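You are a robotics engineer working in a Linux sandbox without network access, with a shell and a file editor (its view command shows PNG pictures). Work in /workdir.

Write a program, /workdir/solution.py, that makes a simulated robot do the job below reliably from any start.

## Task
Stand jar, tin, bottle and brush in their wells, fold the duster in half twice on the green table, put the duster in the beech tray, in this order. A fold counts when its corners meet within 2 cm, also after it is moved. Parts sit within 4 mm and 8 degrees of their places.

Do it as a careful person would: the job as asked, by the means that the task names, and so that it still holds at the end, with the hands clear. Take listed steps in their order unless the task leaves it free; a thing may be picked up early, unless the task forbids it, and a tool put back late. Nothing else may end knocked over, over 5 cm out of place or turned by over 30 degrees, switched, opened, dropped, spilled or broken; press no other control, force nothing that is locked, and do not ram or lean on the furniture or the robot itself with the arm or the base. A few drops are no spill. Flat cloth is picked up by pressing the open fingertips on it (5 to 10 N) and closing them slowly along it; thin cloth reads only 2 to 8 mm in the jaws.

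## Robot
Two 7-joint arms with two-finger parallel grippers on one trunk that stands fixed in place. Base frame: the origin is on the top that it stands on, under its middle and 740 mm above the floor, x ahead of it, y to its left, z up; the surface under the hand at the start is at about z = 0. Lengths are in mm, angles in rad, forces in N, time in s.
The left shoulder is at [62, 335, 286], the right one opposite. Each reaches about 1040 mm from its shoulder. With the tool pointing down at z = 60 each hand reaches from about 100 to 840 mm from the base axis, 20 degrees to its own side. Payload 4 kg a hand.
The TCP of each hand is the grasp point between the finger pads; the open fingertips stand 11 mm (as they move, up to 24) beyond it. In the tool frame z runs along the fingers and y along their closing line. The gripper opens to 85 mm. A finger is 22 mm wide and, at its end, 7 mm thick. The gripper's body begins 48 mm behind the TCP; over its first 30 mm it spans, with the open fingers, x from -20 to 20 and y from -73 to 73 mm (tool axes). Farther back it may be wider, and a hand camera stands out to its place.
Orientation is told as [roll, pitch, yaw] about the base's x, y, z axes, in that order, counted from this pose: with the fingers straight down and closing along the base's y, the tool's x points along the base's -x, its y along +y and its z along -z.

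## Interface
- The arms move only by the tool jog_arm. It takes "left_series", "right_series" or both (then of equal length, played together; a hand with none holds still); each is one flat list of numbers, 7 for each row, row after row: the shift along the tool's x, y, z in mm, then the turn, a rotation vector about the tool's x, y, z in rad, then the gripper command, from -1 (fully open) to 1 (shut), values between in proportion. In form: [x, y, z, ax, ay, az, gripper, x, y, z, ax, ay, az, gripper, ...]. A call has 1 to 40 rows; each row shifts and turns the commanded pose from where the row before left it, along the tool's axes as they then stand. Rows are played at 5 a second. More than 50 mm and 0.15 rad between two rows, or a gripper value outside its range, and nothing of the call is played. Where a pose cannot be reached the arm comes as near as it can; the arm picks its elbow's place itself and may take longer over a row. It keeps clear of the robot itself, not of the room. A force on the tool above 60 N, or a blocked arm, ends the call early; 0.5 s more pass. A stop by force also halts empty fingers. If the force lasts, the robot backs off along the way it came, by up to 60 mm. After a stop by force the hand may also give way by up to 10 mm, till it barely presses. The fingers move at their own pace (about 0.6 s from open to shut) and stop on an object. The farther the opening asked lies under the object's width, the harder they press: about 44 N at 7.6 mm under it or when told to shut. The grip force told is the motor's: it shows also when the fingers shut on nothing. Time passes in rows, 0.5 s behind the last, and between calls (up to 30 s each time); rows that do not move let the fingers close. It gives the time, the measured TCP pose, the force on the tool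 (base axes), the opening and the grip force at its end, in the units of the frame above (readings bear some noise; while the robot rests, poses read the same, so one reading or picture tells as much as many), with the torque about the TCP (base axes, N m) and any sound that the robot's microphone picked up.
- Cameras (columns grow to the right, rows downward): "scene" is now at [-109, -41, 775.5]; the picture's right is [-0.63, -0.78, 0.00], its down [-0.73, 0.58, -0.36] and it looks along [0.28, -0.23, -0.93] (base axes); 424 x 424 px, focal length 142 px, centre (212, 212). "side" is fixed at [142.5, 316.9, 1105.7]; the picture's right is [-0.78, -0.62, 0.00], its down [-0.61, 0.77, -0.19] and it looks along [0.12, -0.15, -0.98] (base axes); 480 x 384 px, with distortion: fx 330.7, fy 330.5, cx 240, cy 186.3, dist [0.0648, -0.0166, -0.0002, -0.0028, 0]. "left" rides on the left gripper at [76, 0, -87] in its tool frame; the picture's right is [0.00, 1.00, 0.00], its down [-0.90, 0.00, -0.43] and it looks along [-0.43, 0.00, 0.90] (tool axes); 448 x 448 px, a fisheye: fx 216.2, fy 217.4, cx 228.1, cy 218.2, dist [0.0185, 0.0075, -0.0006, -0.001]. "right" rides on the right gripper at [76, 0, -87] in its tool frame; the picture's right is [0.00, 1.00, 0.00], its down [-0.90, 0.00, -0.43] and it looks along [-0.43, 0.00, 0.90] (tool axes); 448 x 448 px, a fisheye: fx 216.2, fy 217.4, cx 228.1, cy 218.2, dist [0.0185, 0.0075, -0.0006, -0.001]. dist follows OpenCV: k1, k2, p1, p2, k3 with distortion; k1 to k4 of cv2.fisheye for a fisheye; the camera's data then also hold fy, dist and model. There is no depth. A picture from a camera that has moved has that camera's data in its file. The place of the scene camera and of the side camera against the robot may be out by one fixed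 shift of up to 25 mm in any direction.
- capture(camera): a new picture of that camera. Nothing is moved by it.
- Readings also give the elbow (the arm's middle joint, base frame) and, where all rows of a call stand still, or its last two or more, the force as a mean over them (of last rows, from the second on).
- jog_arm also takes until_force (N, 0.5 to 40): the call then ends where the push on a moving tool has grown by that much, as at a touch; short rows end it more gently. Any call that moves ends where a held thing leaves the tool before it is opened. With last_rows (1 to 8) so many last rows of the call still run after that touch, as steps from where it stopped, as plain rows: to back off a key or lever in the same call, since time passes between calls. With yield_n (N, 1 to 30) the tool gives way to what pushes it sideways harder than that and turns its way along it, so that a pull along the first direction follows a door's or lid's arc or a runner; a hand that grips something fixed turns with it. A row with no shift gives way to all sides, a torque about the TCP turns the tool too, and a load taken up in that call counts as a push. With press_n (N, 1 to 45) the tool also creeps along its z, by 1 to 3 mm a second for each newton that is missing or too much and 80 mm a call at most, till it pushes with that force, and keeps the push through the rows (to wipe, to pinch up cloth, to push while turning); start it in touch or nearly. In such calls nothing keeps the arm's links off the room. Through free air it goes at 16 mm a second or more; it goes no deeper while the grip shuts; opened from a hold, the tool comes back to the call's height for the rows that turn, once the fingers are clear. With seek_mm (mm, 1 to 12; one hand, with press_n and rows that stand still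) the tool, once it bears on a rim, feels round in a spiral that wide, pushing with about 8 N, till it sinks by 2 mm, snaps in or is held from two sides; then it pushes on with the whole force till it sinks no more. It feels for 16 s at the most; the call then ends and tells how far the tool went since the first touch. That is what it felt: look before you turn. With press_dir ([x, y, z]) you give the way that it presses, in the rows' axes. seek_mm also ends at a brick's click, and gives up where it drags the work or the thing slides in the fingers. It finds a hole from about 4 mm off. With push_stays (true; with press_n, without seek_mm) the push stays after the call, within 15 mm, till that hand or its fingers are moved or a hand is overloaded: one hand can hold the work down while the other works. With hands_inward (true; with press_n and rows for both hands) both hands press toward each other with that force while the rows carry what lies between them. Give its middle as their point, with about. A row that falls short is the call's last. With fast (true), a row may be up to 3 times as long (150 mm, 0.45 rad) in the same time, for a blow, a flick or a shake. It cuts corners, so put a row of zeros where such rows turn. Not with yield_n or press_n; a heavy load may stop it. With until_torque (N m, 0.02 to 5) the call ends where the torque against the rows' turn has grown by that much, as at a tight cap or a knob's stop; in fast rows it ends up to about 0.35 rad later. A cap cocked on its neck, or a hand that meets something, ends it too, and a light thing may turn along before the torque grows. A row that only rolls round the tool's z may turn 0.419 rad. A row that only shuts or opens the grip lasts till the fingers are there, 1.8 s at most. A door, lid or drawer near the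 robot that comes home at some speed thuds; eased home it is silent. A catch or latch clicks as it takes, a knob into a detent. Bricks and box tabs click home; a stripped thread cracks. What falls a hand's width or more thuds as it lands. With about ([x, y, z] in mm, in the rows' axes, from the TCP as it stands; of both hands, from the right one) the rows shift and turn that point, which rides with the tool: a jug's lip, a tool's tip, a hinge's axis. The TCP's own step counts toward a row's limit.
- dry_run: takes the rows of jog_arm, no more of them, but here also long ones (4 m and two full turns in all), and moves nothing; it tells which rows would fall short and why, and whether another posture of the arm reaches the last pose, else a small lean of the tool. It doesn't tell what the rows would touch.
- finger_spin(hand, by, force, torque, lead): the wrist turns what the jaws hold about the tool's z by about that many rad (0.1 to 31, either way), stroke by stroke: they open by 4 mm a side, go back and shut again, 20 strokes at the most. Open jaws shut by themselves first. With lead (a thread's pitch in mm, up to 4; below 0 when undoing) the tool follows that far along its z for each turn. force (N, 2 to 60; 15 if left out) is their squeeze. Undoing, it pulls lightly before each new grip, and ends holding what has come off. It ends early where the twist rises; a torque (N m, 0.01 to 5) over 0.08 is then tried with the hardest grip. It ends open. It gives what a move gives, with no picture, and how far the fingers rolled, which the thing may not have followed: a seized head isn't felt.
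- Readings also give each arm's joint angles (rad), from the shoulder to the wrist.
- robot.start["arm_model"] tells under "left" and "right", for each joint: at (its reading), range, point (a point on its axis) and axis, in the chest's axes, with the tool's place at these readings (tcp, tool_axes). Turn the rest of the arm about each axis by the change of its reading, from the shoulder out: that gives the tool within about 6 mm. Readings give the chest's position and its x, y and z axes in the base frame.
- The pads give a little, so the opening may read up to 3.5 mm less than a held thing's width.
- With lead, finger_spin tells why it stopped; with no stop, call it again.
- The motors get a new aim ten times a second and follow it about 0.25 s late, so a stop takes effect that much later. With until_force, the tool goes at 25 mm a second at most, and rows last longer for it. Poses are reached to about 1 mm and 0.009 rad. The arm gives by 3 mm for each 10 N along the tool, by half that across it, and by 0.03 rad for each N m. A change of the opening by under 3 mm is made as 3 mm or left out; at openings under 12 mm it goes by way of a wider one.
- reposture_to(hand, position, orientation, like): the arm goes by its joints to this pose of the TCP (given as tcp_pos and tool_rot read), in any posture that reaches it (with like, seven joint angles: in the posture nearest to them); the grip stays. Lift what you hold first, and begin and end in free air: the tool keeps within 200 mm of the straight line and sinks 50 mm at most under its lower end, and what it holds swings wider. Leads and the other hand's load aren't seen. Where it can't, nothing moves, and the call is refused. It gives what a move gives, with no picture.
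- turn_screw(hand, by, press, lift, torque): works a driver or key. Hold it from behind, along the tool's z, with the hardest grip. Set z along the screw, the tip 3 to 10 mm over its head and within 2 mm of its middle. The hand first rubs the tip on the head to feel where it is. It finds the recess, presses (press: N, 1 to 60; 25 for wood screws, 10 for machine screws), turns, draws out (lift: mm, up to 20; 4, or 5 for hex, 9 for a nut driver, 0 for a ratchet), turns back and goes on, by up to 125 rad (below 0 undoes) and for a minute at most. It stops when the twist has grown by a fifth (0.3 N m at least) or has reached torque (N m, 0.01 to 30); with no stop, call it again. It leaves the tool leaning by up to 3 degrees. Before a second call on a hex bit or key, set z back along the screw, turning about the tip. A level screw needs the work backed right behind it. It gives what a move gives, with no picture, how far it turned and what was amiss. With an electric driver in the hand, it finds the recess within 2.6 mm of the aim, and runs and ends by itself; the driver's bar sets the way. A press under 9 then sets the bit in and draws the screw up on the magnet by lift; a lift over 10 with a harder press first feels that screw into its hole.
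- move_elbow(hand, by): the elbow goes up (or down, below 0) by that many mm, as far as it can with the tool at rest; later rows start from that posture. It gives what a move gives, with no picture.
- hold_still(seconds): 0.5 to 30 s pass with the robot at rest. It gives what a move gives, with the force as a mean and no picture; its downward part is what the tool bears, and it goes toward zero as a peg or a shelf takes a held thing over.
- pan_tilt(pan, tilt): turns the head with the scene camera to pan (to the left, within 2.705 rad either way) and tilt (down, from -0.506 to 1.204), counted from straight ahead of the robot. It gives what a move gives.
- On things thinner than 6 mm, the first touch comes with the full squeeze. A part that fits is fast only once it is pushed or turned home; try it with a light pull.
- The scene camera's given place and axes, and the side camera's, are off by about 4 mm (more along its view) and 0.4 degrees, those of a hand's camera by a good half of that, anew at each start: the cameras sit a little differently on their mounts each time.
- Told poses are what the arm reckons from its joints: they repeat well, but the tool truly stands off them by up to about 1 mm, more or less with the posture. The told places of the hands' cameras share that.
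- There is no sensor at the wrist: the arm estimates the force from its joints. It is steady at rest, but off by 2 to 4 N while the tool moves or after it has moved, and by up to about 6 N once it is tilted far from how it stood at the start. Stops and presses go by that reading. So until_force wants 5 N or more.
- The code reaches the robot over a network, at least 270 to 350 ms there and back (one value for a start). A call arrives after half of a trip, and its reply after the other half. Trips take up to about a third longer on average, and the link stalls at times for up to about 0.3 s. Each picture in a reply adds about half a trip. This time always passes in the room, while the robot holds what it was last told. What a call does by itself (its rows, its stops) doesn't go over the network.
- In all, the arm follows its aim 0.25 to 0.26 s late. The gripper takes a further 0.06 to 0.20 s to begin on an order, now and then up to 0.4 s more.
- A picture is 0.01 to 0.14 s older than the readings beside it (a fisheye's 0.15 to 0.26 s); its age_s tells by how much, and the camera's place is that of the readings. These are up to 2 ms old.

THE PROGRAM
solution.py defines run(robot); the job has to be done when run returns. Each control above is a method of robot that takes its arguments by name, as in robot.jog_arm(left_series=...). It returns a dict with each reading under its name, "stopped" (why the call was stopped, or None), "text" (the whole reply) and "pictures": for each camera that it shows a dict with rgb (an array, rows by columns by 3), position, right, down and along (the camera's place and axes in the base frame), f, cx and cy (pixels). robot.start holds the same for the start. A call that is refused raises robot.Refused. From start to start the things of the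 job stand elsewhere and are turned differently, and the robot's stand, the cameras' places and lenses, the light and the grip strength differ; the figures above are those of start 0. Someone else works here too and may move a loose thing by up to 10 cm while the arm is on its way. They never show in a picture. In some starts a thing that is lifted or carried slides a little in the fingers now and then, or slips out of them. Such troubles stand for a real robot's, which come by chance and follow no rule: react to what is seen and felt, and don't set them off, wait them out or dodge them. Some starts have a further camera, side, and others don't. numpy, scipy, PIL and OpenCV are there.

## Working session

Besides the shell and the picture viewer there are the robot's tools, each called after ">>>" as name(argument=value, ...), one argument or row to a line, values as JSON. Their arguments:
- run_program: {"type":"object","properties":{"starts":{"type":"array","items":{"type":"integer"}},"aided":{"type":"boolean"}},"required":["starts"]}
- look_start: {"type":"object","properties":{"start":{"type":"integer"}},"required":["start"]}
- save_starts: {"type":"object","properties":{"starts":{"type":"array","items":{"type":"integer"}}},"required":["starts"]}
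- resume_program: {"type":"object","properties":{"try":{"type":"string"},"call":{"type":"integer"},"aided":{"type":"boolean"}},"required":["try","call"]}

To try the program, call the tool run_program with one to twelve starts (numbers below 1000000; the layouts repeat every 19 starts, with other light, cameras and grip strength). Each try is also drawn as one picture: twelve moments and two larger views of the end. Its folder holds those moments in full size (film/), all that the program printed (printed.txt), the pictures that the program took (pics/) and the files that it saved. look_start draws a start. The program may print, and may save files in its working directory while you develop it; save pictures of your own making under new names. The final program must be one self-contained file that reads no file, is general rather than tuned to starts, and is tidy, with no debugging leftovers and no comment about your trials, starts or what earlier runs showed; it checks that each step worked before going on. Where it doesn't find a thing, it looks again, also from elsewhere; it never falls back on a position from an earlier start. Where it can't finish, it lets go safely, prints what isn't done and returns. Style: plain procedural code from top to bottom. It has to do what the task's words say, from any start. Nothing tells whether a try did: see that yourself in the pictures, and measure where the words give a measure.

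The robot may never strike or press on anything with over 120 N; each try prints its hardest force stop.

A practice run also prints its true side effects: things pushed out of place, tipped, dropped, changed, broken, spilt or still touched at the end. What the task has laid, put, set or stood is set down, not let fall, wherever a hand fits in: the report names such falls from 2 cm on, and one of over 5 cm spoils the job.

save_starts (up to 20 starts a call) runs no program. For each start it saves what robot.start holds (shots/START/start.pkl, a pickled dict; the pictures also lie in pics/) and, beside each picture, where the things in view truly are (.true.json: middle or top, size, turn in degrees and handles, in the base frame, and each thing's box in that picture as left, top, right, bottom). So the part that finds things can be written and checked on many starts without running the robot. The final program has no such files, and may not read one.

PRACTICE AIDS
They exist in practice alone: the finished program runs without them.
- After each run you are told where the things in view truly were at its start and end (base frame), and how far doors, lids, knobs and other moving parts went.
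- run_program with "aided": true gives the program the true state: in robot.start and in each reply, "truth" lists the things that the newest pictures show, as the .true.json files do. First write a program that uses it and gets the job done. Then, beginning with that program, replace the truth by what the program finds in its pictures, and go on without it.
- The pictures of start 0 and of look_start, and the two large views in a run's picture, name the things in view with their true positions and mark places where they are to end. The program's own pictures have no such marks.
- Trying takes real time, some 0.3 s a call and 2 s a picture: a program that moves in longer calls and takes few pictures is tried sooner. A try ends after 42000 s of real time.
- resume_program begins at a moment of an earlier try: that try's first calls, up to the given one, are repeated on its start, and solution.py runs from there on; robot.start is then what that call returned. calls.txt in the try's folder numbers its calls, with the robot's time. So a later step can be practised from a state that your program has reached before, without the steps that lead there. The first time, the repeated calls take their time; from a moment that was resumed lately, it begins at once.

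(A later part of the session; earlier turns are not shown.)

```bash
cd /workdir; cat src/g_duster_sight.py src/h_duster_moves.py
```

```text
# ---------------------------------------------------------------- seeing the duster

# The duster is a square with a white stripe along each edge; near each corner two stripes cross.
DUSTER, HEM = 310.0, 22.0
CROSSES_APART = DUSTER - 2 * HEM
STRIPE_ANGLES = np.radians(np.arange(0, 180, 5))


def slid(image, offset):
    """The image of a 2 mm grid, read at this offset from each of its points."""
    matrix = np.float32([[1, 0, offset[1] / 2], [0, 1, offset[0] / 2]])
    return cv2.warpAffine(image, matrix, image.shape[::-1], flags=cv2.INTER_LINEAR | cv2.WARP_INVERSE_MAP)


def read_at(sight, image, points):
    """The values of one of the sight's images at these points."""
    return sample(image, (np.asarray(points) - sight["points"][0, 0])[..., 1::-1] / 2)


def stripes_of(rgb, blue):
    """For each direction, how surely each point lies on a white stripe with blue cloth beside it."""
    red = np.log(rgb[..., 0] + 6)
    warmth = red - np.log(rgb[..., 2] + 6)
    maps = []
    for way in heading(STRIPE_ANGLES):
        lines = [sum(slid(image, way * s) for s in (-4, 0, 4)) / 3 for image in (red, warmth, blue)]
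        reds, warmths, blues = ([slid(line, across(way) * s) for s in (-10, 10)] for line in lines)
        maps.append(np.clip((lines[0] - np.maximum(*reds)) / 0.3, 0, 1) * np.maximum(*blues)
                    * np.clip((lines[1] - np.minimum(*warmths) - 0.1) / 0.2, 0, 1) * above(-lines[1], -0.25, 0.05))
    return np.array(maps, np.float32)


def follow_stripe(sight, ridges, point, angle):
    """Points along the stripe from this point on, in this direction, 4 mm apart."""
    turns, asides = (a.ravel() for a in np.meshgrid(np.radians([0, -5, 5, -10, 10, -15, 15]), [0, -1, 1]))
    points, last_seen = [point], 0
    while len(points) - last_seen < 6 and len(points) < 85:
        ways = heading(angle + turns)
        steps = points[-1] + 4 * ways + across(ways) * asides[:, None]
        row, column = np.clip((steps - sight["points"][0, 0])[:, :2].T / 2, 0, len(sight["points"]) - 1)
        layer = np.round((angle + turns) / STRIPE_ANGLES[1]) % len(STRIPE_ANGLES)
        scores = ndimage.map_coordinates(ridges, [layer, row, column], order=1)
        best = np.argmax(scores - 0.25 * np.abs(turns) - 0.01 * np.abs(asides)) if scores.max() > 0.33 else 0
        points.append(steps[best])
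        angle += turns[best] / 2
        if scores[best] > 0.33:
            last_seen = len(points) - 1
    return points[:last_seen + 1]


def straight_part(trace):
    """The longest part of a trace that keeps to one direction."""
    ways = unit(trace[4:] - trace[:-4])
    for count in range(min(len(ways), int(DUSTER / 4) - 2), 0, -1):
        for first in range(len(ways) - count + 1):
            part = trace[first:first + count + 4]
            if (ways[first:first + count] @ unit(part[-1] - part[0])).min() > 0.85:
                return part
    return trace


def traces_of(sight):
    """The visible pieces of stripe, longest first, each as a row of points 4 mm apart."""
    ridges = np.array([cv2.GaussianBlur(layer, (0, 0), 1.3) for layer in sight["stripes"]])
    strength = ridges.max(0) * ndimage.binary_dilation(sight["mask"], iterations=3)
    unused, traces = np.ones_like(strength), []
    for _ in range(30):
        index = np.unravel_index(np.argmax(strength * unused), strength.shape)
        if strength[index] * unused[index] < 0.55:
            break
        angle = np.angle(np.sum(ridges[(slice(None), *index)] ** 2 * np.exp(2j * STRIPE_ANGLES))) / 2
        point = at_height(sight["points"][index])
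        trace = follow_stripe(sight, ridges, point, angle + np.pi)[::-1] + follow_stripe(sight, ridges, point, angle)[1:]
        trace = straight_part(np.array(trace))
        if len(trace) > 10 and read_at(sight, unused, trace).mean() > 0.4 and read_at(sight, strength, trace).mean() > 0.55:
            traces.append(trace)
        for near in (point, *trace):
            cv2.circle(unused, tuple(int(v) for v in np.round((near - sight["points"][0, 0])[1::-1] / 2)), 4, 0, -1)
    return sorted(traces, key=len, reverse=True)


def crosses_of(sight):
    """The corners that lie open, best first: (score, the cross's place, the two directions of its long arms)."""
    stripes, count = sight["stripes"], len(STRIPE_ANGLES)
    arms = []
    for index, way in enumerate(heading(np.r_[STRIPE_ANGLES, STRIPE_ANGLES + np.pi])):
        exact = stripes[index % count]
        loose = ndimage.maximum_filter(np.max([stripes[(index + turn_by) % count] for turn_by in (-2, 0, 2)], 0), 3)
        long_arm = (slid(loose, way * 30) + slid(loose, way * 44)) / 2
        arms.append((slid(exact, way * -14) + 0.02) * (slid(exact, way * 14) + 0.02) * (0.15 + 0.85 * long_arm)
                    * (1 - 0.8 * slid(exact, way * -36)))
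    scores = np.array([(arms[index] * arms[(index + count // 2) % (2 * count)]) ** 0.25 for index in range(2 * count)])
    best, turns = scores.max(0) * sight["mask"], scores.argmax(0)
    crosses = []
    while best.max() > 0.5 and len(crosses) < 5:
        index = np.unravel_index(np.argmax(best), best.shape)
        distance = norm(sight["points"] - sight["points"][index])
        weights = np.maximum(best - 0.6 * best[index], 0) * (distance < 7)
        way = heading(turns[index] * np.pi / count)
        crosses.append((float(best[index]), at_height(np.tensordot(weights, sight["points"], 2) / weights.sum()),
                        np.array([way, across(way)])))
        best = best * (distance > 18)
    return crosses


def read_duster(view, middle, z=3.0):
    """What a view shows of the duster: its outline, its stripes and its open corners. None if it is not there."""
    points = grid(middle, 320, 2, z)
    pixels = project(view, points)
    seen = sample(view["free"], pixels) > 0.9
    blue = (sample(view["blue"], pixels) * (seen & (box_distance(points, scene["table"]) < 80))).astype(np.float32)
    sight = {"points": points, "view": view, "stripes": stripes_of(sample(view["rgb"], pixels), blue)}
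    disc = cv2.getStructuringElement(cv2.MORPH_ELLIPSE, (9, 9))
    mask = cv2.morphologyEx(cv2.medianBlur((blue > 0.5).astype(np.uint8), 3), cv2.MORPH_CLOSE, disc)
    sight["mask"] = mask = ndimage.binary_fill_holes(largest_part(mask))
    sight["area"] = 4.0 * mask.sum() / DUSTER ** 2
    if sight["area"] < 0.05:
        return None
    sight["whole"] = seen[ndimage.binary_dilation(mask, iterations=3)].all() and not (mask[[0, -1]].any() or mask[:, [0, -1]].any())
    sight["outline"] = at_height(points[mask & ~ndimage.binary_erosion(mask)])
    centre, size, degrees = cv2.minAreaRect(sight["outline"][:, :2].astype(np.float32))
    sight["box"] = at_height(centre), math.radians(degrees), *size
    sight["crosses"], sight["traces"] = crosses_of(sight), traces_of(sight)
    return sight


def look_at_duster(distance=400.0):
    """Look straight down on all of the duster."""
    sight = None
    for attempt in range(4):
        middle = scene["solids"]["duster"][0][0]
        sight = read_duster(look_at(middle, distance + 40 * attempt, [hand for hand in HANDS if (hand, "mount") in scene]), middle)
        if sight is None:
            find_duster(sweep_table(), scene["table"][0], 750)
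            continue
        scene["solids"]["duster"] = sight["box"], 60.0
        if sight["whole"] and norm(sight["box"][0] - middle) < distance / 4:
            break
    if sight is None:
        raise Trouble("the duster cannot be made out")
    report(sight)  # DEBUG
    return sight


def extent(sight, start, way, breadth=30.0):
    """How far the duster reaches from a point along a direction."""
    lines = start + across(way) * np.linspace(-breadth / 2, breadth / 2, 7)[:, None, None] + way * np.arange(0.5, 330)[:, None]
    return read_at(sight, sight["mask"].astype(np.float32), lines).sum(-1).mean()


# ---------------------------------------------------------------- handling the duster

PINCH_OPENING = 38.0
DICE = np.random.default_rng(0)
LEANS = np.arange(-1.2, 1.21, 0.1)
# The way of the fingertips when hanging cloth is laid down: the share of the run still to go, and of the hanging length.
LAY_CURVE = np.array([(1.0, 1.15), (0.88, 1.03), (0.61, 0.83), (0.33, 0.47), (0.1, 0.17), (0.0, 0.0)])


def reaching(hand, tips, facing, lean, way):
    """The poses with shut fingertips at `tips` that lean by `lean`, and along `way` as far as reach demands."""
    leans = lean[..., None, :] + way[..., None, :] * LEANS[:, None]
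    costs = (strain(hand, tip_pose(tips[..., None, :], tool_axes(facing[..., None], leans))) + 0.4 * LEANS ** 2
             + 9 * (norm(leans) > 0.72 + tips[..., 2:] / 600))
    return tip_pose(tips, tool_axes(facing, lean + way * LEANS[np.argmin(costs, -1)][..., None]))


def holding(hand, tips, facing, lean=np.zeros(3)):
    """The poses that hold cloth at `tips`."""
    return reaching(hand, tips, facing, lean, unit(at_height(tips - SHOULDER[hand])))


def pinching(hand, tips, facing, lean=np.zeros(3)):
    """The poses that pinch cloth under `tips`: they lean only so that both fingertips stay level."""
    return reaching(hand, at_height(tips, ground(tips)), facing, lean, heading(facing))


def hand_cost(hand, poses):
    """How hard these poses are for one arm near the cloth; from 1 on they should not be tried."""
    points = in_base(poses, hand_hull(PINCH_OPENING)[::3])
    return (strain(hand, poses) + tight(room_gap(hand, poses), 10, 50) + 0.3 * norm(lean_of(poses[1])) ** 2
            + tight(things_gap(points, ("duster", "board")), 8, 30)
            + tight(things_gap(points, set(scene["solids"]) - {"board"}), -1, 2))


def footing_cost(poses):
    """How badly the open fingertips stand at these poses: both should be on the table, and at one height."""
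    tips = tips_of(poses)[..., None, :] + poses[1][..., None, :, 1] * np.array([-26, 0, 26])[:, None]
    heights = np.array([ground(tips, margin) for margin in (-10, 10)])
    return np.ptp(heights, axis=(0, -1)) / 6 + tight(-box_distance(tips, scene["table"]).max(-1), 0, 10)


def pair_cost(poses):
    """How hard these poses are for both arms together."""
    return (np.maximum(*(hand_cost(hand, poses[hand]) for hand in HANDS))
            + tight(arm_gap("left", poses["left"], poses["right"]), 0, 50))


def reach_cost(hand, points):
    """A rough and quick measure of how hard it is for a hand to work at these points."""
    offset = at_height(points - SHOULDER[hand])
    return tight(norm(offset), 170, 330) + tight(-norm(offset), -860, -620) + tight(SIDE[hand] * angle_of(offset), -1.55, -1.2)


def lying_cost(points):
    """How bad it is for cloth to lie at these points."""
    tall = np.min([box_distance(points, scene["solids"][name][0]) for name in ("holder", "tray")], 0)
    costs = (tight(tall, 0, 35) + tight(feet_gap(points), -5, 30) + 0.5 * tight(-box_distance(points, scene["table"]), -15, 35)
             + 0.4 * np.minimum(tight(box_distance(points, scene["solids"]["board"][0]), -10, 20), 1.5))
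    return costs.max(-1) + costs.mean(-1)


def lanes(length, width, hands):
    """Free lanes in reach of the hands: the middles of their front ends, their directions and their costs."""
    ends = grid(scene["table"][0], 750, 20).reshape(-1, 3)
    ends = ends[(ends[:, 0] > 60) & (lying_cost(ends[:, None]) < 2) & (np.max([reach_cost(hand, ends) for hand in hands], 0) < 1.5)]
    back, aside = (a.ravel()[:, None] for a in np.meshgrid(np.linspace(-HEM, length, 9), np.linspace(-width / 2, width / 2, 7)))
    ways = heading(np.arange(36) * np.pi / 18)
    costs = np.array([lying_cost(ends[:, None] - way * back + across(way) * aside) for way in ways])
    return np.broadcast_to(ends, costs.shape + (3,)), np.broadcast_to(ways[:, None], costs.shape + (3,)), costs


def best_lanes(ends, ways, costs, each):
    """Keep the cheapest few lanes of each direction."""
    chosen = np.arange(len(costs))[:, None], np.argsort(costs, 1)[:, :each]
    good = costs[chosen] < costs.min() + 3
    return ends[chosen][good], ways[chosen][good], costs[chosen][good]


def laying_tips(ends, ways, hang, run):
    """The stations of the fingertips on the lanes."""
    return at_height(ends[..., None, :] - ways[..., None, :] * run * LAY_CURVE[:, :1], np.maximum(hang * LAY_CURVE[:, 1], 11.0))


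def tips_of(pose):
    return pose[0] + pose[1][..., 2] * tip_length(0.0)


def holds(hand):
    return arm[hand, "opening"] < 1 and opening_of(hand) > 0.5


def pinch(poses, depth, width=PINCH_OPENING):
    """Press the open fingertips on the cloth at these poses, and shut them slowly."""
    def at(hand, height, opening):
        axes = poses[hand][1]
        return tip_pose(tips_of(poses[hand]) + UP * (height + 11 * abs(axes[2, 0])), axes, opening)

    hands = list(poses)
    if len(hands) == 1:
        park(OTHER[hands[0]])
    else:
        hands.sort(key=lambda hand: -arm_gap(hand, at(hand, 90, width), pose_of(OTHER[hand])))
        if arm_gap(hands[0], at(hands[0], 90, width), pose_of(hands[1])) < 100:
            park(hands[1])
    for hand in hands:
        travel(hand, at(hand, 90, width), opening=width)
        raise_elbow(hand, 80)
    jog({hand: [at(hand, 30, width)] for hand in hands})
    levels = dict.fromkeys(hands, -depth)
    if not jog({hand: [at(hand, -depth, width)] for hand in hands}, pressing=True, until_force=16):
        for hand in hands:
            move(hand, at(hand, -depth, width), until_force=6)
            levels[hand] = max(pose_of(hand)[0][2] - at(hand, 0, width)[0][2] - 2, -depth)
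    print("pressed", levels, [arm["readings"][hand + "_contact_force"][2] for hand in hands])  # DEBUG
    shares = (1.0, 0.7, 0.4, 0.0, 0.0, 0.0)
    jog({hand: [at(hand, levels[hand] + 0.6 * depth * (1 - share), width * share) for share in shares] for hand in hands},
        {hand: [width * share for share in shares] for hand in hands}, pressing=True)
    jog({hand: [at(hand, levels[hand] + height, 0.0) for height in (4, 8, 25)] for hand in hands})
    print("lifted", [opening_of(hand) for hand in hands])  # DEBUG
    arm["lifted"] = [opening_of(hand) for hand in hands]  # DEBUG
    for hand in hands:
        if not holds(hand):
            raise Trouble(f"the {hand} hand has not caught the duster")


def carry(paths, step):
    """Take the cloth through the hands' poses. If one of two hands loses it, the other goes on."""
    for _ in range(3):
        jog({hand: list(zip(*path)) for hand, path in paths.items()}, step=step)
        if not any(holds(hand) for hand in paths):
            raise Trouble("the duster has slipped out of the fingers")
        misses = np.max([norm(path[0] - pose_of(hand)[0]) for hand, path in paths.items()], 0)
        if misses[-1] < 12:
            return
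        print("carry", arm["readings"]["stopped"], misses.round())  # DEBUG
        ahead = min(np.argmin(misses) + 1, len(misses) - 1)
        paths = {hand: (path[0][ahead:], path[1][ahead:]) for hand, path in paths.items()}


def let_go(hands):
    """Set the cloth down, open the fingers and draw them out of it."""
    for _ in hands:
        heights = {hand: tips_of(pose_of(hand))[2] - ground(tips_of(pose_of(hand))) for hand in hands}
        if max(heights.values()) > 20:
            jog({hand: [shifted(pose_of(hand), UP * min(14 - heights[hand], 0))] for hand in hands}, until_force=8)
    for hand in hands:
        arm[hand, "opening"] = 30.0
    jog({hand: [shifted(pose_of(hand), UP * height) for height in (0, 0, 2, 25, 60, 100)] for hand in hands})


def expect_duster(middle):
    scene["solids"]["duster"] = (at_height(middle), 0.0, 250.0, 250.0), 60.0


def hang_and_lay(points, point_costs):
    """Lift the duster at one of these points until it hangs, and draw it out on the table where both hands reach it."""
    hang = 1.25 * DUSTER
    points, point_costs, facings = np.repeat(points, 12, 0), np.repeat(point_costs, 12), np.tile(np.arange(12) * np.pi / 6, len(points))
    options = []
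    for hand in HANDS:
        takes = pinching(hand, points, facings)
        take_costs = (hand_cost(hand, takes) + 0.03 * wrap(facings - angle_of(points - SHOULDER[hand])) ** 2
                      + footing_cost(takes))
        take = np.argmin(take_costs + point_costs)
        if take_costs[take] > 4:
            continue
        ends, ways, costs = lanes(hang + 20, 190, [hand])
        waists = [ends - ways * 0.6 * hang + across(ways) * aside for aside in (-100, 100)]
        costs = costs + sum(reach_cost(each, waist) for each in HANDS for waist in waists) / 2
        ends, ways, costs = best_lanes(ends, ways, costs + reach_cost(hand, ends) + reach_cost(hand, ends - ways * hang), 4)
        tips = laying_tips(ends, ways, hang, hang + 90)
        costs = costs + take_costs[take] + point_costs[take] + DICE.uniform(0, 0.3, len(costs))
        for quarter in range(4):
            facing = angle_of(ways)[:, None] + quarter * np.pi / 2
            paths = holding(hand, tips, facing + 0 * tips[..., 0])
            spins = wrap(facing - angle_of(tips - SHOULDER[hand]))
            total = costs + np.max(hand_cost(hand, paths) + 0.03 * spins ** 2, -1)
            best = np.argmin(total)
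            options.append((total[best], hand, (takes[0][take], takes[1][take]), (paths[0][best], paths[1][best]),
                            ends[best] - ways[best] * hang / 2))
    if not options:
        raise Trouble("no hand can get at the duster")
    cost, hand, take, path, middle = min(options, key=lambda option: option[0])
    print("hang", hand, round(cost, 2), tips_of(take).round(), "->", tips_of(path)[[0, -1]].round().tolist())  # DEBUG
    pinch({hand: take}, 1.0)
    heights = np.linspace(80, hang + 130, 6)
    inward = np.linspace(tips_of(take), scene["solids"]["duster"][0][0], 6)
    carry({hand: holding(hand, at_height(inward, heights), np.full(6, facing_of(take[1])))}, 40)
    over = holding(hand, at_height(tips_of(path)[0], heights[-1]), np.array(facing_of(path[1][0])))
    travel(hand, over, lowest=min(over[0][2], pose_of(hand)[0][2]), step=40)
    carry({hand: path}, 30)
    let_go([hand])
    expect_duster(middle)


def pair_takes(points, inwards, style):
    """The ways to pinch at two points, from which the directions `inwards` lead toward each other.

    Each is: its cost, the index of the left hand's point, the hands' spins against those directions, and their poses.
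    """
    takes = []
    for first, spins in itertools.product((0, 1), itertools.product((0, np.pi), repeat=2)):
        poses = {hand: pinching(hand, points[index], angle_of(inwards[index]) + spin, -style["apart"] * inwards[index])
                 for hand, index, spin in zip(HANDS, (first, 1 - first), spins)}
        takes.append((pair_cost(poses) + sum(footing_cost(pose) for pose in poses.values()), first, spins, poses))
    return takes


def line_cost(middles, ways, style):
    """How hard it is to pinch at both ends of these lines."""
    points = middles - ways * style["span"] / 2, middles + ways * style["span"] / 2
    return np.min([take[0] for take in pair_takes(points, (ways, -ways), style)], 0)


def plan_pair(points, inwards, body, style, next_cost):
    """Plan to lift the cloth at two points, stretch it and lay it on a lane.

    The cloth on the side `body` of the points is to trail behind them.
    """
    span, hang, run = style["span"], style["hang"], style["run"]
    takes = sorted(pair_takes(points, inwards, style), key=lambda take: take[0])
    best = {"cost": np.inf}
    if takes[0][0] > 3:
        return best
    ends, ways, costs = lanes(max(0.88 * run, hang), style["width"], HANDS)
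    for back in (0, 0.88 * run):
        sides = [ends - ways * back + across(ways) * sign * span / 2 for sign in (1, -1)]
        costs = costs + np.minimum(*(reach_cost("left", a) + reach_cost("right", b) for a, b in (sides, sides[::-1]))) / 2
    ends, ways, costs = best_lanes(ends, ways, costs + norm(ends - np.mean(points, 0)) / 3000, 4)
    costs = costs + next_cost(ends, ways)
    lay = laying_tips(ends, ways, hang, run)
    shares = np.linspace(0, 1, 6)[:-1, None]
    trail = -ways[:, None] * style["trail"] * np.r_[0 * shares, 1 - LAY_CURVE[:, :1]]
    top = at_height(np.mean(points, 0) + unit(body) * style["draw"], lay[0, 0, 2])
    arch = UP * 90 * (norm(lay[:, :1] - top) > 250)[..., None] * (shares > 0)
    middles = np.concatenate([top + (lay[:, :1] - top) * shares + arch, lay], 1)
    for take_cost, first, spins, poses in takes[:4]:
        if take_cost + costs.min() > best["cost"]:
            break
        line = unit(points[first] - points[1 - first])
        swings = wrap(angle_of(across(ways) * np.sign(across(line) @ body)) - angle_of(line))
        lines = heading(angle_of(line) + swings[:, None] * np.r_[shares[:, 0], np.ones(len(LAY_CURVE))])
        paths = {hand: holding(hand, middles + lines * SIDE[hand] * span / 2, angle_of(-lines * SIDE[hand]) + spin,
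                               lines * SIDE[hand] * style["apart"] + trail) for hand, spin in zip(HANDS, spins)}
        hem = (middles - UP * hang)[:, :5, None] + lines[:, :5, None] * np.linspace(-0.5, 0.5, 7)[:, None] * style["width"]
        total = (take_cost + costs + 1.5 * pair_cost(paths).max(-1) + 0.05 * np.abs(swings)
                 + sum(np.sum((lean_of(path[1][:, -1]) - trail[:, -1]) * ways, -1) ** 2 for path in paths.values())
                 + np.max(tight(things_gap(hem, ("duster", "board", "tray")), 0, 25) + tight(feet_gap(hem).min(-1), -10, 30), -1))
        index = np.argmin(total)
        if total[index] < best["cost"]:
            best = dict(style, cost=total[index], take=poses, middle=ends[index] - ways[index] * hang / 2, way=ways[index],
                        lines=lines[index], paths={hand: (path[0][index], path[1][index]) for hand, path in paths.items()})
    return best


def span_of(poses):
    return norm(tips_of(poses["left"]) - tips_of(poses["right"]))


def lift_and_lay(plan):
    """Pinch with both hands, lift the cloth until it hangs, stretch it until it is taut, and lay it on its lane."""
    def stations(first, last, span):
        slack = plan["lines"][first:last] * (plan["span"] - span) / 2
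        return {hand: (path[0][first:last] - SIDE[hand] * slack, path[1][first:last]) for hand, path in plan["paths"].items()}

    print("pair", round(plan["cost"], 2), round(plan["span"]), [tips_of(plan["take"][hand]).round().tolist() for hand in HANDS], "->",  # DEBUG
          [tips_of(plan["paths"][hand])[-1].round().tolist() for hand in HANDS], plan["way"].round(2))  # DEBUG
    pinch(plan["take"], plan["depth"])
    span = min(span_of(plan["take"]), plan["span"])
    carry(stations(0, 1, span), 30)
    if span < plan["span"] - 5:
        jog({hand: list(zip(*path)) for hand, path in stations(0, 1, plan["span"]).items()}, until_force=5)
        span = span_of({hand: pose_of(hand) for hand in HANDS}) - 6 * bool(arm["readings"]["stopped"])
        print("taut", round(span), arm["readings"]["stopped"])  # DEBUG
    carry(stations(1, 6, span), 30)
    carry(stations(6, None, span), 22)
    let_go(HANDS)
    expect_duster(plan["middle"])
```

```bash
cd /workdir; cat src/i_duster.py dev/harness.py
```

```text
# ---------------------------------------------------------------- spreading, folding and putting away

# How two hands lift and lay the cloth: the distance between them, the cloth's width and hanging length, the run of the
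# lay, how far they draw back as they lift, how far the wrists lean apart and trail, and how deep the fingertips press.
SPREAD = dict(span=206.0, width=DUSTER, hang=DUSTER - 32, run=DUSTER + 60, draw=90.0, apart=0.0, trail=0.45, depth=1.0)
FIRST_FOLD = dict(span=278.0, width=DUSTER, hang=150.0, run=255.0, draw=0.0, apart=0.0, trail=0.0, depth=1.0)
SECOND_FOLD = dict(span=117.0, width=DUSTER / 2, hang=150.0, run=255.0, draw=0.0, apart=0.25, trail=0.0, depth=2.5)
# A pinch creases the cloth, so it keeps this far from the crosses.
CORNER_CLEARANCE = 30.0


def flat_square(sight):
    """The four crosses in their order round the duster if it lies flat, else None."""
    if len(sight["crosses"]) < 4:
        return None
    places = np.array([cross[1] for cross in sight["crosses"][:4]])
    places = places[np.argsort(angle_of(places - places.mean(0)))]
    sides, diagonals = norm(places - np.roll(places, 1, 0)), norm(places[:2] - places[2:])
    print("square", sides.round(), diagonals.round())  # DEBUG
    return places if np.abs(sides - CROSSES_APART).max() < 9 and abs(diagonals[0] - diagonals[1]) < 14 else None


def clear_part(sight, trace):
    """The part of a trace that is neither near its ends nor near a corner."""
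    clear = np.all([norm(trace - cross[1]) > CORNER_CLEARANCE for cross in sight["crosses"]] + [np.ones(len(trace))], 0)
    usable = 5 + np.flatnonzero(clear[5:-5])
    return trace[usable[0]:usable[-1] + 1] if len(usable) else trace[:0]


def edge_holds(sight):
    """Pairs of points that seem to lie on one edge, best first: (cost, points, their ways to each other, span)."""
    pairs = []
    for trace in sight["traces"]:
        part = clear_part(sight, trace)
        excess = max(len(part) - int(SPREAD["span"] / 4), 0) // 2
        part = part[excess:len(part) - excess]
        if len(part) > 27:
            span = 4.0 * (len(part) - 1)
            inwards = unit(part[8] - part[0]), unit(part[-9] - part[-1])
            pairs.append(((SPREAD["span"] - span) / 50, (part[0], part[-1]), inwards, span))
    for (score_a, a, arms_a), (score_b, b, arms_b) in itertools.combinations(sight["crosses"], 2):
        line = unit(b - a)
        inwards = arms_a[np.argmax(arms_a @ line)], arms_b[np.argmax(arms_b @ -line)]
        points = a + inwards[0] * CORNER_CLEARANCE, b + inwards[1] * CORNER_CLEARANCE
        straight = min(inwards[0] @ line, inwards[1] @ -line)
        if 110 < norm(points[1] - points[0]) < SPREAD["span"] + 10 and straight > 0.75:
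            pairs.append((2.4 - score_a - score_b + 4 * (1 - straight), points, inwards, SPREAD["span"]))
    return sorted(((cost + DICE.uniform(0, 0.4), *rest) for cost, *rest in pairs), key=lambda pair: pair[0])


def loose_ends(sight):
    """Points to lift the duster by, and their costs: best are those on a stripe and far from its middle."""
    inner = at_height(sight["points"][ndimage.binary_erosion(sight["mask"], iterations=6)][::25])
    parts = [clear_part(sight, trace) for trace in sight["traces"]]
    ends = [part[index] for part in parts if len(part) for index in (0, -1)]
    ends += [place + way * CORNER_CLEARANCE for _, place, ways in sight["crosses"] for way in ways]
    points = np.concatenate([inner, np.reshape(ends, (-1, 3))])
    costs = (np.arange(len(points)) < len(inner)) - norm(points - sight["box"][0]) / 200
    return points, costs + DICE.uniform(0, 0.4, len(points))


def plan_spread(sight):
    """The best plan to open the duster further with both hands."""
    def next_cost(ends, ways):
        middles = ends - ways * CROSSES_APART / 2
        return np.minimum(*(line_cost(middles, line, FIRST_FOLD) for line in (ways, across(ways))))

    best = {"cost": np.inf}
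    for cost, points, inwards, span in edge_holds(sight)[:4]:
        if cost + 0.3 < best["cost"]:
            side = across(unit(points[1] - points[0]))
            body = side * np.sign(side @ (at_height(sight["points"][sight["mask"]].mean(0)) - np.mean(points, 0)))
            plan = plan_pair(points, inwards, body, dict(SPREAD, span=span, apart=0.25 * (span < 160)), next_cost)
            print("edge", round(span), round(cost, 2), round(plan["cost"], 2))  # DEBUG
            best = min(best, dict(plan, cost=plan["cost"] + cost), key=lambda option: option["cost"])
    return best


def release_duster():
    """After a mishap: set the cloth down and lift the hands clear."""
    shut = [hand for hand in HANDS if arm[hand, "opening"] < 1]
    if shut:
        expect_duster(np.mean([pose_of(hand)[0] for hand in shut], 0))
    if any(holds(hand) for hand in shut):
        let_go(shut)
    for hand in HANDS:
        move(hand, (at_height(pose_of(hand)[0], max(pose_of(hand)[0][2], 160)), pose_of(hand)[1]), opening=PINCH_OPENING)


def spread_duster():
    """Work the duster until it lies flat. Gives its four crosses."""
    for _ in range(14):
        try:
            sight = look_at_duster()
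            square = flat_square(sight)
            if square is not None:
                return square
            plan = plan_spread(sight)
            if plan["cost"] < 8:
                lift_and_lay(plan)
            else:
                hang_and_lay(*loose_ends(sight))
        except Trouble as trouble:
            print(f"Looking again: {trouble}.")
            release_duster()
    raise Trouble("the duster could not be spread")


def plan_fold(lines, bias, style, next_cost):
    """The cloth is to hang from one of these middle lines, so that its halves fall together, and be laid down like that.

    The half that comes to lie on top gains length as it is laid, so it is given less by `bias`.
    """
    plans = []
    for (a, b), sign in itertools.product(lines, (1, -1)):
        line = unit(b - a)
        upper = across(line) * sign
        plans.append(plan_pair((a + upper * bias, b + upper * bias), (line, -line), upper, dict(style, span=norm(b - a)), next_cost))
    plan = min(plans, key=lambda option: option["cost"])
    if plan["cost"] > 8:
        raise Trouble("the hands cannot fold the duster where it lies")
    return plan


def plan_first_fold(square, bias):
    def next_cost(ends, ways):
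        return line_cost(ends - ways * DUSTER / 4, ways, SECOND_FOLD)

    lines = []
    for corners in (square, np.roll(square, 1, 0)):
        a, b = corners[:2].mean(0), corners[2:].mean(0)
        lines.append((a - 6 * unit(b - a), b + 6 * unit(b - a)))
    return plan_fold(lines, bias, FIRST_FOLD, next_cost)


def plan_second_fold(line, bias):
    def next_cost(ends, ways):
        return reach_cost("left", ends) + 2 * lying_cost((ends - ways * DUSTER / 4)[:, None])

    return plan_fold([line], bias, SECOND_FOLD, next_cost)


def half_fold(sight):
    """Measure the duster after the first fold. Gives the two points of its middle line at which to pinch."""
    pairs = [(a[1], b[1], a[2].sum(0) + b[2].sum(0)) for a, b in itertools.combinations(sight["crosses"], 2)
             if abs(norm(a[1] - b[1]) - CROSSES_APART) < 10]
    if not pairs:
        raise Trouble("the first fold has no straight open edge")
    a, b, body = pairs[0]
    along = unit(b - a)
    inward = across(along) * np.sign(across(along) @ body)
    middle = (a + b) / 2
    depths = [extent(sight, middle + along * s, inward) for s in (-100, 0, 100)]
    hems = [extent(sight, middle + along * s, -inward) for s in (-100, 0, 100)]
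    ends = [[extent(sight, middle + inward * s, along * sign) for sign in (-1, 1)] for s in (25, 95)]
    print("half", round(norm(b - a)), np.round(depths, 1), np.round(hems, 1), np.round(ends).tolist())  # DEBUG
    shifts = [(far - near) / 2 for near, far in ends]
    return (middle + along * shifts[0] + inward * (max(0, 2 * (depths[1] - 131)) - HEM + 18),
            middle + along * shifts[1] + inward * (depths[1] - 22))


def tray_edges():
    box = scene["solids"]["tray"][0]
    return np.concatenate([box_edges((*box[:2], *np.subtract(box[2:], wall)), TRAY_TOP) for wall in (0, 10)])


def look_at_tray():
    """Look straight down on the tray and fit its rim."""
    for _ in range(3):
        middle = scene["solids"]["tray"][0][0]
        view = look_at(middle + UP * TRAY_TOP, 320, [hand for hand in HANDS if (hand, "mount") in scene])
        find_tray([view], middle, 300)
        middle, angle = scene["solids"]["tray"][0][:2]
        contrast, shift, swing = snap(view, tray_edges(), middle, 10.0, 0.06)
        print("tray", round(contrast, 2), (middle + shift).round(), round(math.degrees(angle + swing), 1))  # DEBUG
        if contrast > 0.6:
            scene["solids"]["tray"] = (middle + shift, angle + swing, *TRAY_SIZE), TRAY_TOP
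            return
    raise Trouble("the tray cannot be made out")


def fold_edge(sight, way):
    """The middle of the quartered duster's edge that lies about in this direction, and that edge's outward direction."""
    middle, angle = sight["box"][:2]
    outward = max(heading(angle + np.arange(4) * np.pi / 2), key=lambda each: each @ way)
    return middle + outward * extent(sight, middle, outward, 60.0), outward


def carry_to_tray(edge, outward, inset, width):
    """Pinch the folded duster at the middle of its thick edge, and lay it in the tray."""
    tray, angle = scene["solids"]["tray"][0][:2]
    hang, options = DUSTER / 2 - 10, []
    for hand, spin, quarter in itertools.product(HANDS, (-np.pi / 2, np.pi / 2), range(4)):
        way = heading(angle + quarter * np.pi / 2)
        take = pinching(hand, edge - outward * inset, angle_of(outward) + spin)
        tips = laying_tips(tray + way * (DUSTER / 4 - 12), way, hang, 230.0) + UP * np.array([26, 26, 22, 14, 8, TRAY_FLOOR])[:, None]
        path = holding(hand, tips, np.full(len(tips), angle_of(way) + spin))
        hem = at_height(tips[:3, None] + across(way) * np.linspace(-80, 80, 5)[:, None], 20.0).reshape(-1, 3)
        spins = wrap(angle_of(way) + spin - angle_of(tips - SHOULDER[hand]))
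        cost = (hand_cost(hand, take) + footing_cost(take) + np.max(strain(hand, path) + tight(room_gap(hand, path), 10, 50))
                + 0.03 * np.max(spins ** 2) + 2 * (lean_of(path[1][-1]) @ way) ** 2 + 0.3 * norm(lean_of(path[1][-1])) ** 2
                + tight(things_gap(hem, ("duster", "board", "tray")), 0, 25) + tight(feet_gap(hem).min(), -10, 30))
        options.append((cost, hand, take, path, way))
    cost, hand, take, path, way = min(options, key=lambda option: option[0])
    print("to tray", hand, round(cost, 2), way.round(2), lean_of(path[1][-1]).round(2))  # DEBUG
    if cost > 5:
        raise Trouble("no hand can take the duster from there to the tray")
    pinch({hand: take}, 1.0, width)
    heights = np.linspace(60, hang + 130, 5)
    inward = np.linspace(tips_of(take), edge - outward * DUSTER / 4, 5)
    carry({hand: holding(hand, at_height(inward, heights), np.full(5, facing_of(take[1])))}, 25)
    over = holding(hand, at_height(tips_of(path)[0], heights[-1]), np.array(facing_of(path[1][0])))
    travel(hand, over, lowest=min(over[0][2], pose_of(hand)[0][2]), step=30)
    carry({hand: path}, 20)
    let_go([hand])
    expect_duster(tray)
    return way


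# ================= development harness
import time, pickle, traceback
class Spy:
    def __init__(s,robot):
        s.r=robot; s.start=robot.start; s.Refused=robot.Refused; s.n=0; s.truth=robot.start.get('truth'); s.k=0; s.quiet=False; s.t0=time.time()
    def __getattr__(s,name):
        f=getattr(s.r,name)
        def g(**k):
            r=f(**k); s.n+=1
            if r.get('truth'): s.truth=r['truth']
            odd=[l for l in r['text'].split('\n') if not l.startswith(('left_','right_','chest','head','time','left joints','right joints','truth'))and l.strip() and 'as much as was asked' not in l and 'sank and bears' not in l]
            if name=='capture':
                s.k+=1
                if not s.quiet: print(f'   [{s.n}] picture v{s.k:03d} {k["camera"]}')
                pickle.dump(dict(picture=r['pictures'][k['camera']],camera=k['camera'],truth=r.get('truth'),readings={a:b for a,b in arm['readings'].items() if a not in('pictures','truth')},
                                 scene={a:b for a,b in scene.items() if 'views' not in a}),open(f'v{s.k:03d}.pkl','wb'))
            elif odd and name!='dry_run': print(f'   [{s.n}] {name} t={r.get("time_s")}',[o[:200] for o in odd])
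            return r
        return g
def truth(name):
    T=arm['robot'].truth; T=T['things'] if isinstance(T,dict) else T
    for t in T:
        if name in t['name'] and 'centre' in t: return t
def show(h):
    r=arm['readings']; print('   ',h,r[h+'_tcp_pos'],r[h+'_tool_rot'],'F',r[h+'_contact_force'],'open',r[h+'_opening'],'ff',r[h+'_finger_force'],r[h+'_joint angles'],'elbow off',round(float(norm(elbow_and_wrist(h,pose_of(h))[0]-r[h+'_elbow']))))
def clock(tag=''): print(f'   == {tag} call {arm["robot"].n} sim {arm["readings"]["time_s"]} wall {time.time()-arm["robot"].t0:.0f}')

import builtins
_log=open('log.txt','w')
def print(*a,**k):
    """everything goes to log.txt; only marked lines to the console"""
    builtins.print(*a,file=_log,flush=True)
    if a and isinstance(a[0],str) and a[0].startswith(('TROUBLE','Not ','!')): builtins.print(*a)
def resume(robot,run,k):
    """take up the scene of an earlier run's k-th picture"""
    spy=Spy(robot); arm['robot']=spy; note(robot.start)
    scene.update(pickle.load(open(f'/workdir/runs/{run}/v{k:03d}.pkl','rb'))['scene'])
    for h in HANDS: arm[h,'opening'],arm[h,'load']=opening_of(h),NO_LOAD
    return spy
def true_corners():
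    t=truth('duster') if arm['robot'].truth else None
    return None if t is None else np.array(t['own_corners'])
def report(sight):
    C=true_corners(); k=arm['robot'].k
    print(f'sight v{k:03d} t={arm["readings"]["time_s"]:.0f} area {sight["area"]:.2f} whole {sight["whole"]}',[(round(c[0],2),c[1][:2].round().tolist()) for c in sight['crosses']])
    if C is not None: print('   true',C.round().tolist(),truth('duster')['lies_open'],'gaps',[round(float(norm(C[i]-C[j]))) for i in range(4) for j in range(i)])
    cv2.imwrite(f's{k:03d}.png',draw_sight(sight,C))
def draw_sight(sight,C=None):
    P=sight['points']; im=sample(sight['view']['rgb'],project(sight['view'],P)).clip(0,255).astype(np.uint8)[::-1,::-1,::-1].copy()
    px=lambda p:tuple(int(round(v)) for v in ((P[-1,-1]-p)[1::-1]/2))
    for p in sight['outline'][::3]: im[px(p)[::-1]]=(0,255,255)
    for k,t in enumerate(sight['traces'][:3]):
        if len(t)>20: cv2.polylines(im,[np.array([px(p) for p in t])],False,((0,160,0),(0,140,255),(0,0,0))[k],1); cv2.putText(im,str(4*len(t)-4),px(t[len(t)//2]),0,.35,(0,255,255))
    for s,p,arms in sight['crosses']:
        for a in arms: cv2.line(im,px(p),px(p+a*16),(0,0,255),1)
        cv2.putText(im,f'{s:.1f}',px(p-arms.sum(0)*25),0,.35,(255,255,255))
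    for q in (C if C is not None else []): cv2.circle(im,px(q),2,(255,0,255),-1)
    return im
# end of shared
def closeup(point,name,hands=HANDS,slant=0.0,side=None,dist=140,half=45):
    v=look_at(point,dist,list(hands),slant=slant,side=side); c=project(v,point); r=half*v['f']/norm(point-v['position'])
    g=np.stack(np.meshgrid(np.linspace(-r,r,300),np.linspace(-r,r,300)),-1)+c
    im=bgr8(sample(v['rgb'],g))
    C=true_corners()
    for q in (C if C is not None else []): cv2.circle(im,tuple(int(x) for x in (project(v,q)-c+r)/r*150),2,(255,0,255),-1)
    cv2.putText(im,name,(2,12),0,.45,(255,255,255)); arm.setdefault('crops',[]).append(im); save_crops(); return v
def bgr8(im): return np.clip(im,0,255).astype(np.uint8)[...,::-1].copy()
def save_crops(n=5):
    ims=list(arm['crops'])
    while len(ims)%n: ims.append(ims[0]*0)
    cv2.imwrite('/workdir/out/crops.png' if False else 'crops.png',np.vstack([np.hstack(ims[k:k+n]) for k in range(0,len(ims),n)]))
def auto_resume(robot,table):
    key=min(table,key=lambda t:abs(t-robot.start['time_s'])); spy=resume(robot,*table[key]); spy.quiet=True; return spy,table[key]
def half_frame(sight):
    mid,ang,L,W=sight['box']
    if L<W: ang,L,W=ang+np.pi/2,W,L
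    along=heading(ang); inward=across(along)
    if sight['crosses'] and (sight['crosses'][0][1]-mid)@inward>0: inward=-inward
    return mid,along,inward,L,W
def gaps():
    C=true_corners(); return [round(float(norm(C[i]-C[j]))) for i in range(4) for j in range(i)]
def shot(tag,cam,point,half=170,n=5):
    v=capture(cam); c=project(v,point); r=half*v['f']/norm(point-v['position'])
    g=np.stack(np.meshgrid(np.linspace(-r,r,300),np.linspace(-r,r,300)),-1)
    flip=-1 if v['axes'][2,1]>0 else 1
    im=bgr8(sample(v['rgb'],flip*g+c))
    cv2.putText(im,tag,(2,12),0,.45,(0,255,255)); arm.setdefault('crops',[]).append(im); save_crops(n)
def observe(hand,point,frm,dist=150.,lean=1.25):
    axes=tool_axes(angle_of(frm),frm*lean); pose=(point-axes[:,2]*dist-axes@CAMERA_AT,axes)
    go(hand,shifted(pose,UP*80),opening=85.); move(hand,pose,until_force=10); scene['park'][hand]=pose_of(hand)
def rel(tag,way,look=True):
    if look: capture('scene')
    C=true_corners(); m=C.mean(0); a=across(way)
    print('!',tag,' '.join(f'({(c-m)@way:.0f},{(c-m)@a:.0f},z{c[2]:.0f})' for c in C),[opening_of(h) for h in HANDS])
def true_square():
    C=at_height(true_corners()); d=unit(C[2]-C[0]); mid=(C[0]+C[2])/2
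    return np.array([mid+x*188 for x in (d,across(d),-d,-across(d))])
def lay2(end,way,offs,facings,leans,hang=150.,run=255.,trail=0.,low=11.,step=22):
    "offs: each hand's offset from the middle"
    tips=at_height(end-way*run*LAY_CURVE[:,:1],np.maximum(hang*LAY_CURVE[:,1],low)); t=1-LAY_CURVE[:,0]
    P={h:[tip_pose(p+offs[h],tool_axes(facings[h],leans[h]-way*trail*s)) for p,s in zip(tips,t)] for h in HANDS}
    up={h:[tip_pose(at_height(tips_of(pose_of(h)),tips[0,2])-way*50,P[h][0][1]),P[h][0]] for h in HANDS}
    jog(up,step=30); return P
def do_pinch(jobs,depth,rows=6):
    "jobs: hand -> (point, axes, width, anchor vector)"
    at=lambda h,z,s: tip_pose(jobs[h][0]-jobs[h][3]*jobs[h][2]*s/2+UP*(z+11*abs(jobs[h][1][2,0])),jobs[h][1],jobs[h][2]*s)
    hs=list(jobs)
    if len(hs)==1: park(OTHER[hs[0]])
    else:
        hs.sort(key=lambda h:-arm_gap(h,at(h,90,1),pose_of(OTHER[h])))
        if arm_gap(hs[0],at(hs[0],90,1),pose_of(hs[1]))<100: park(hs[1])
        print('gap',[round(float(arm_gap('left',at('left',0,s),at('right',0,s)))) for s in (1,0)])
    for h in hs: travel(h,at(h,90,1),opening=jobs[h][2]); raise_elbow(h,80)
    jog({h:[at(h,20,1)] for h in hs}); jog({h:[at(h,-depth,1)]*2 for h in hs},pressing=True,step=8.)
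    sh=list(np.linspace(1,0,rows+1)[1:])+[0,0]
    jog({h:[at(h,-depth+.6*(1-s),s) for s in sh] for h in hs},{h:[jobs[h][2]*s for s in sh] for h in hs},pressing=True)
    o=[opening_of(h) for h in hs]
    jog({h:[at(h,-depth+z,0) for z in (4,8,25)] for h in hs}); print('! pinch',hs,o,[opening_of(h) for h in hs])
def observe2(eye,frm=np.array([0,-1.,0]),hand='right'):
    axes=tool_axes(angle_of(frm),frm*1.3); pose=(eye-axes[:,2]*175-axes@CAMERA_AT,axes)
    if pose_of(hand)[0][2]>200: travel(hand,shifted(pose,UP*70+frm*40),opening=85.)
    move(hand,pose); scene['park'][hand]=pose_of(hand)
def wrench(h):
    r=arm['readings']; return np.r_[r[h+'_contact_force'],r[h+'_wrist_torque']]
def spread4():
    g=gaps(); return f'max {max(g)} {g}'
def scoop(hand,tag,edge,inward,inset,width,depth,drop,most,facing=None,rows=10,outer=0.,pics=True):
    point=edge+inward*inset
    f=min([angle_of(inward)+s for s in (np.pi/2,-np.pi/2)],key=lambda f:abs(wrap(f-angle_of(point-SHOULDER[hand])))) if facing is None else facing
    def at(h,o):
        tilt=np.clip(drop/max(o,1),-most,most); axes=tool_axes(f,-inward*tilt)
        return tip_pose(point-inward*(width-o)*outer-axes[:,1]*np.sign(axes[:,1]@inward)*o/2+UP*h,axes,o)
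    travel(hand,at(70,width),opening=width,lowest=90.)
    move(hand,at(14,width)); w0=wrench(hand); jog({hand:[at(-depth,width)]*2},pressing=True,step=8.)
    log=[]
    def S(pic): 
        w=wrench(hand)-w0; log.append(f'o{opening_of(hand)} F{w[2]:.0f} T{w[3:]@across(inward):.2f}')
        if pic and pics: shot(f'{tag} {log[-1]}',hand,edge+inward*20,75,5)
    S(0)
    shares=list(np.linspace(1,0,rows+1)[1:])+[0.,0.]
    jog({hand:[at(-depth+0.6*(1-s),width*s) for s in shares]},{hand:[width*s for s in shares]},pressing=True); S(0)
    jog({hand:[at(-depth+h,0.) for h in (4,8,30)]}); S(1); print('!',tag,log)
    return at
def scoop2(hand,tag,edge,inward,inset,width,stages,facing=None,n=5):
    "stages: lists of (inner finger's inset, opening, height of inner tip, height of outer tip); a picture after each"
    f=min([angle_of(inward)+s for s in (np.pi/2,-np.pi/2)],key=lambda f:abs(wrap(f-angle_of(edge-SHOULDER[hand])))) if facing is None else facing
    def at(i,o,hi,ho):
        tilt=np.clip((hi-ho)/(o+7),-.2,.2); axes=tool_axes(f,-inward*tilt)
        return tip_pose(edge+inward*i-axes[:,1]*np.sign(axes[:,1]@inward)*o/2+UP*hi,axes,o)
    i,o,hi,ho=stages[0][0]
    travel(hand,at(i,o,hi+70,ho+70),opening=o,lowest=90.)
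    move(hand,at(i,o,hi+14,ho+14)); w0=wrench(hand); log=[]
    for st in stages:
        jog({hand:[at(*s) for s in st]},{hand:[s[1] for s in st]},pressing=True,step=8.)
        w=wrench(hand)-w0; log.append(f'o{opening_of(hand)} F{w[2]:.0f} T{w[3:]@across(inward):.2f}')
        shot(f'{tag} {log[-1]}',hand,edge+inward*20,60,n)
    print('!',tag,log); return at
def profile(view,edge,inward,z=2.):
    s=np.arange(-30,70,.5); P=edge+UP*z+inward*s[:,None]+across(inward)*np.linspace(-12,12,9)[:,None,None]
    c=sample(view['rgb'],project(view,P)).mean(0); felt,cloth=c[:16].mean(0),np.median(c[130:],0)
    t=(np.log(c[:,2]/c[:,1])-np.log(felt[2]/felt[1]))/(np.log(cloth[2]/cloth[1])-np.log(felt[2]/felt[1]))
    w=np.clip(c[:,0]-(cloth[0]+c[:,0].max())/2,0,None)
    return round(float(s[np.argmax(t>.5)]),1),round(float(w@s/w.sum()),1)
def swing_lay(c,span,a0,kws,z=185,apart=.3,end=np.array([470.,-150,0])):
    X,Y=np.eye(3)[:2]
    jog({h:[tip_pose(c+heading(a+(h=='left')*np.pi)*span/2+UP*z,tool_axes(a+(h=='left')*np.pi,heading(a+(h=='left')*np.pi)*apart)) for a in np.linspace(a0,-np.pi/2,7)] for h in HANDS},step=15)
    F={'left':np.pi/2,'right':-np.pi/2}; Ln={'left':Y*apart,'right':-Y*apart}
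    for kw in kws:
        kw=dict(dict(hang=145.,run=235.,low=14.),**kw); sp=span+kw.pop('extra',0); offs={'left':Y*sp/2,'right':-Y*sp/2}
        P=lay2(end,X,offs,F,Ln,**kw)
        jog({h:P[h][1:] for h in HANDS},step=22); rel(f'laid {kw.get("trail")}',X); print('!  ',spread4(),arm['readings']['stopped'])
    for h in HANDS: arm[h,'opening']=20.
    jog({h:[pose_of(h)]*3 for h in HANDS})
    jog({h:[shifted(pose_of(h),-pose_of(h)[1][:,2]*d) for d in (10,30,100)] for h in HANDS}); rel('released',X); print('!  ',spread4())
    choose_parks(); expect_duster(end-X*75); s=look_at_duster(340.); closeup(s['box'][0],'quarter',dist=250,half=120); save_crops(4)
def plain(i,w,hi,ho,ho2):
    f=lambda ss:[(i,w*s,hi,ho if w*s>i else ho2) for s in ss]
    return [f((1,1,.9,.8,.7,.6,.5,.4,.3,.2,.1,0,0,0))+[(i,0,hi+h,ho2+h) for h in (4,8,30)]]
def finish(way,middle,o=20.):
    for h in HANDS: arm[h,'opening']=o
    jog({h:[pose_of(h)]*3 for h in HANDS})
    jog({h:[shifted(pose_of(h),-pose_of(h)[1][:,2]*d) for d in (10,30,100)] for h in HANDS}); rel('released',way); print('!  ',spread4())
    choose_parks(); expect_duster(middle); s=look_at_duster(340.); closeup(s['box'][0],'quarter',dist=250,half=120); save_crops(4)
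def fold2(WM=80,WF=80,DEPTH=1.,IM=16,IF=13,LEAD=.5,stretch=0.,bias=0.,apart=.1,pics=False):
    sight=look_at_duster(340.); mid,along,inward,L,W=half_frame(sight); along=along*np.sign(along[1]); mid=mid+along*bias
    edge=mid-inward*extent(sight,mid,-inward); fold=mid+inward*extent(sight,mid,inward)
    P={'left':edge+inward*IM,'right':fold-inward*IF}; F={'left':angle_of(-inward),'right':angle_of(inward)}; Wd={'left':WM,'right':WF}; out={'left':-inward,'right':inward}
    H=lambda h,y,z,o=0,lean=0.,lead=0.,s=0.: tip_pose(P[h]+out[h]*s/2+along*y+UP*z,tool_axes(F[h],out[h]*lean+along*lead),o)
    scene['solids'].pop('duster'); go('left',shifted(H('left',0,90,WM),-inward*70),opening=WM); raise_elbow('left',40)
    travel('right',H('right',0,90,WF),opening=WF); raise_elbow('right',40)
    jog({h:[H(h,0,20,Wd[h])] for h in HANDS}); jog({h:[H(h,0,-DEPTH,Wd[h])]*2 for h in HANDS},pressing=True,step=8.)
    sh=(.92,.84,.76,.68,.6,.5,.4,.3,.2,.1,0,0,0)
    jog({h:[H(h,0,-DEPTH+.6*(1-s),Wd[h]*s) for s in sh] for h in HANDS},{h:[Wd[h]*s for s in sh] for h in HANDS},pressing=True)
    o=[opening_of(h) for h in HANDS]
    hang=155-WM/2; run=hang*1.7
    jog({h:[H(h,0,z) for z in (4,8,25,70)]+[H(h,0,hang+25,0,apart,0,stretch)] for h in HANDS},step=15); rel(f'air {o}',along)
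    if pics: shot('air','left',P['left']+UP*hang*.7,110,4)
    path=[(run*(1-a),max(hang*b,12),1-a) for a,b in LAY_CURVE[1:]]
    ok=jog({h:[H(h,y,z,0,apart,LEAD*t,stretch) for y,z,t in path] for h in HANDS},step=22)
    finish(along,mid+along*(run-40))
def true_C(sight):
    m=true_corners().mean(0); d=unit(at_height(sight['box'][0]-m)); ang=sight['box'][1]
    d=max(heading(ang+np.pi/4+np.arange(4)*np.pi/2),key=lambda e:e@d)
    o=sight['outline']; s=o@d; return o[s>s.max()-3].mean(0),d
```

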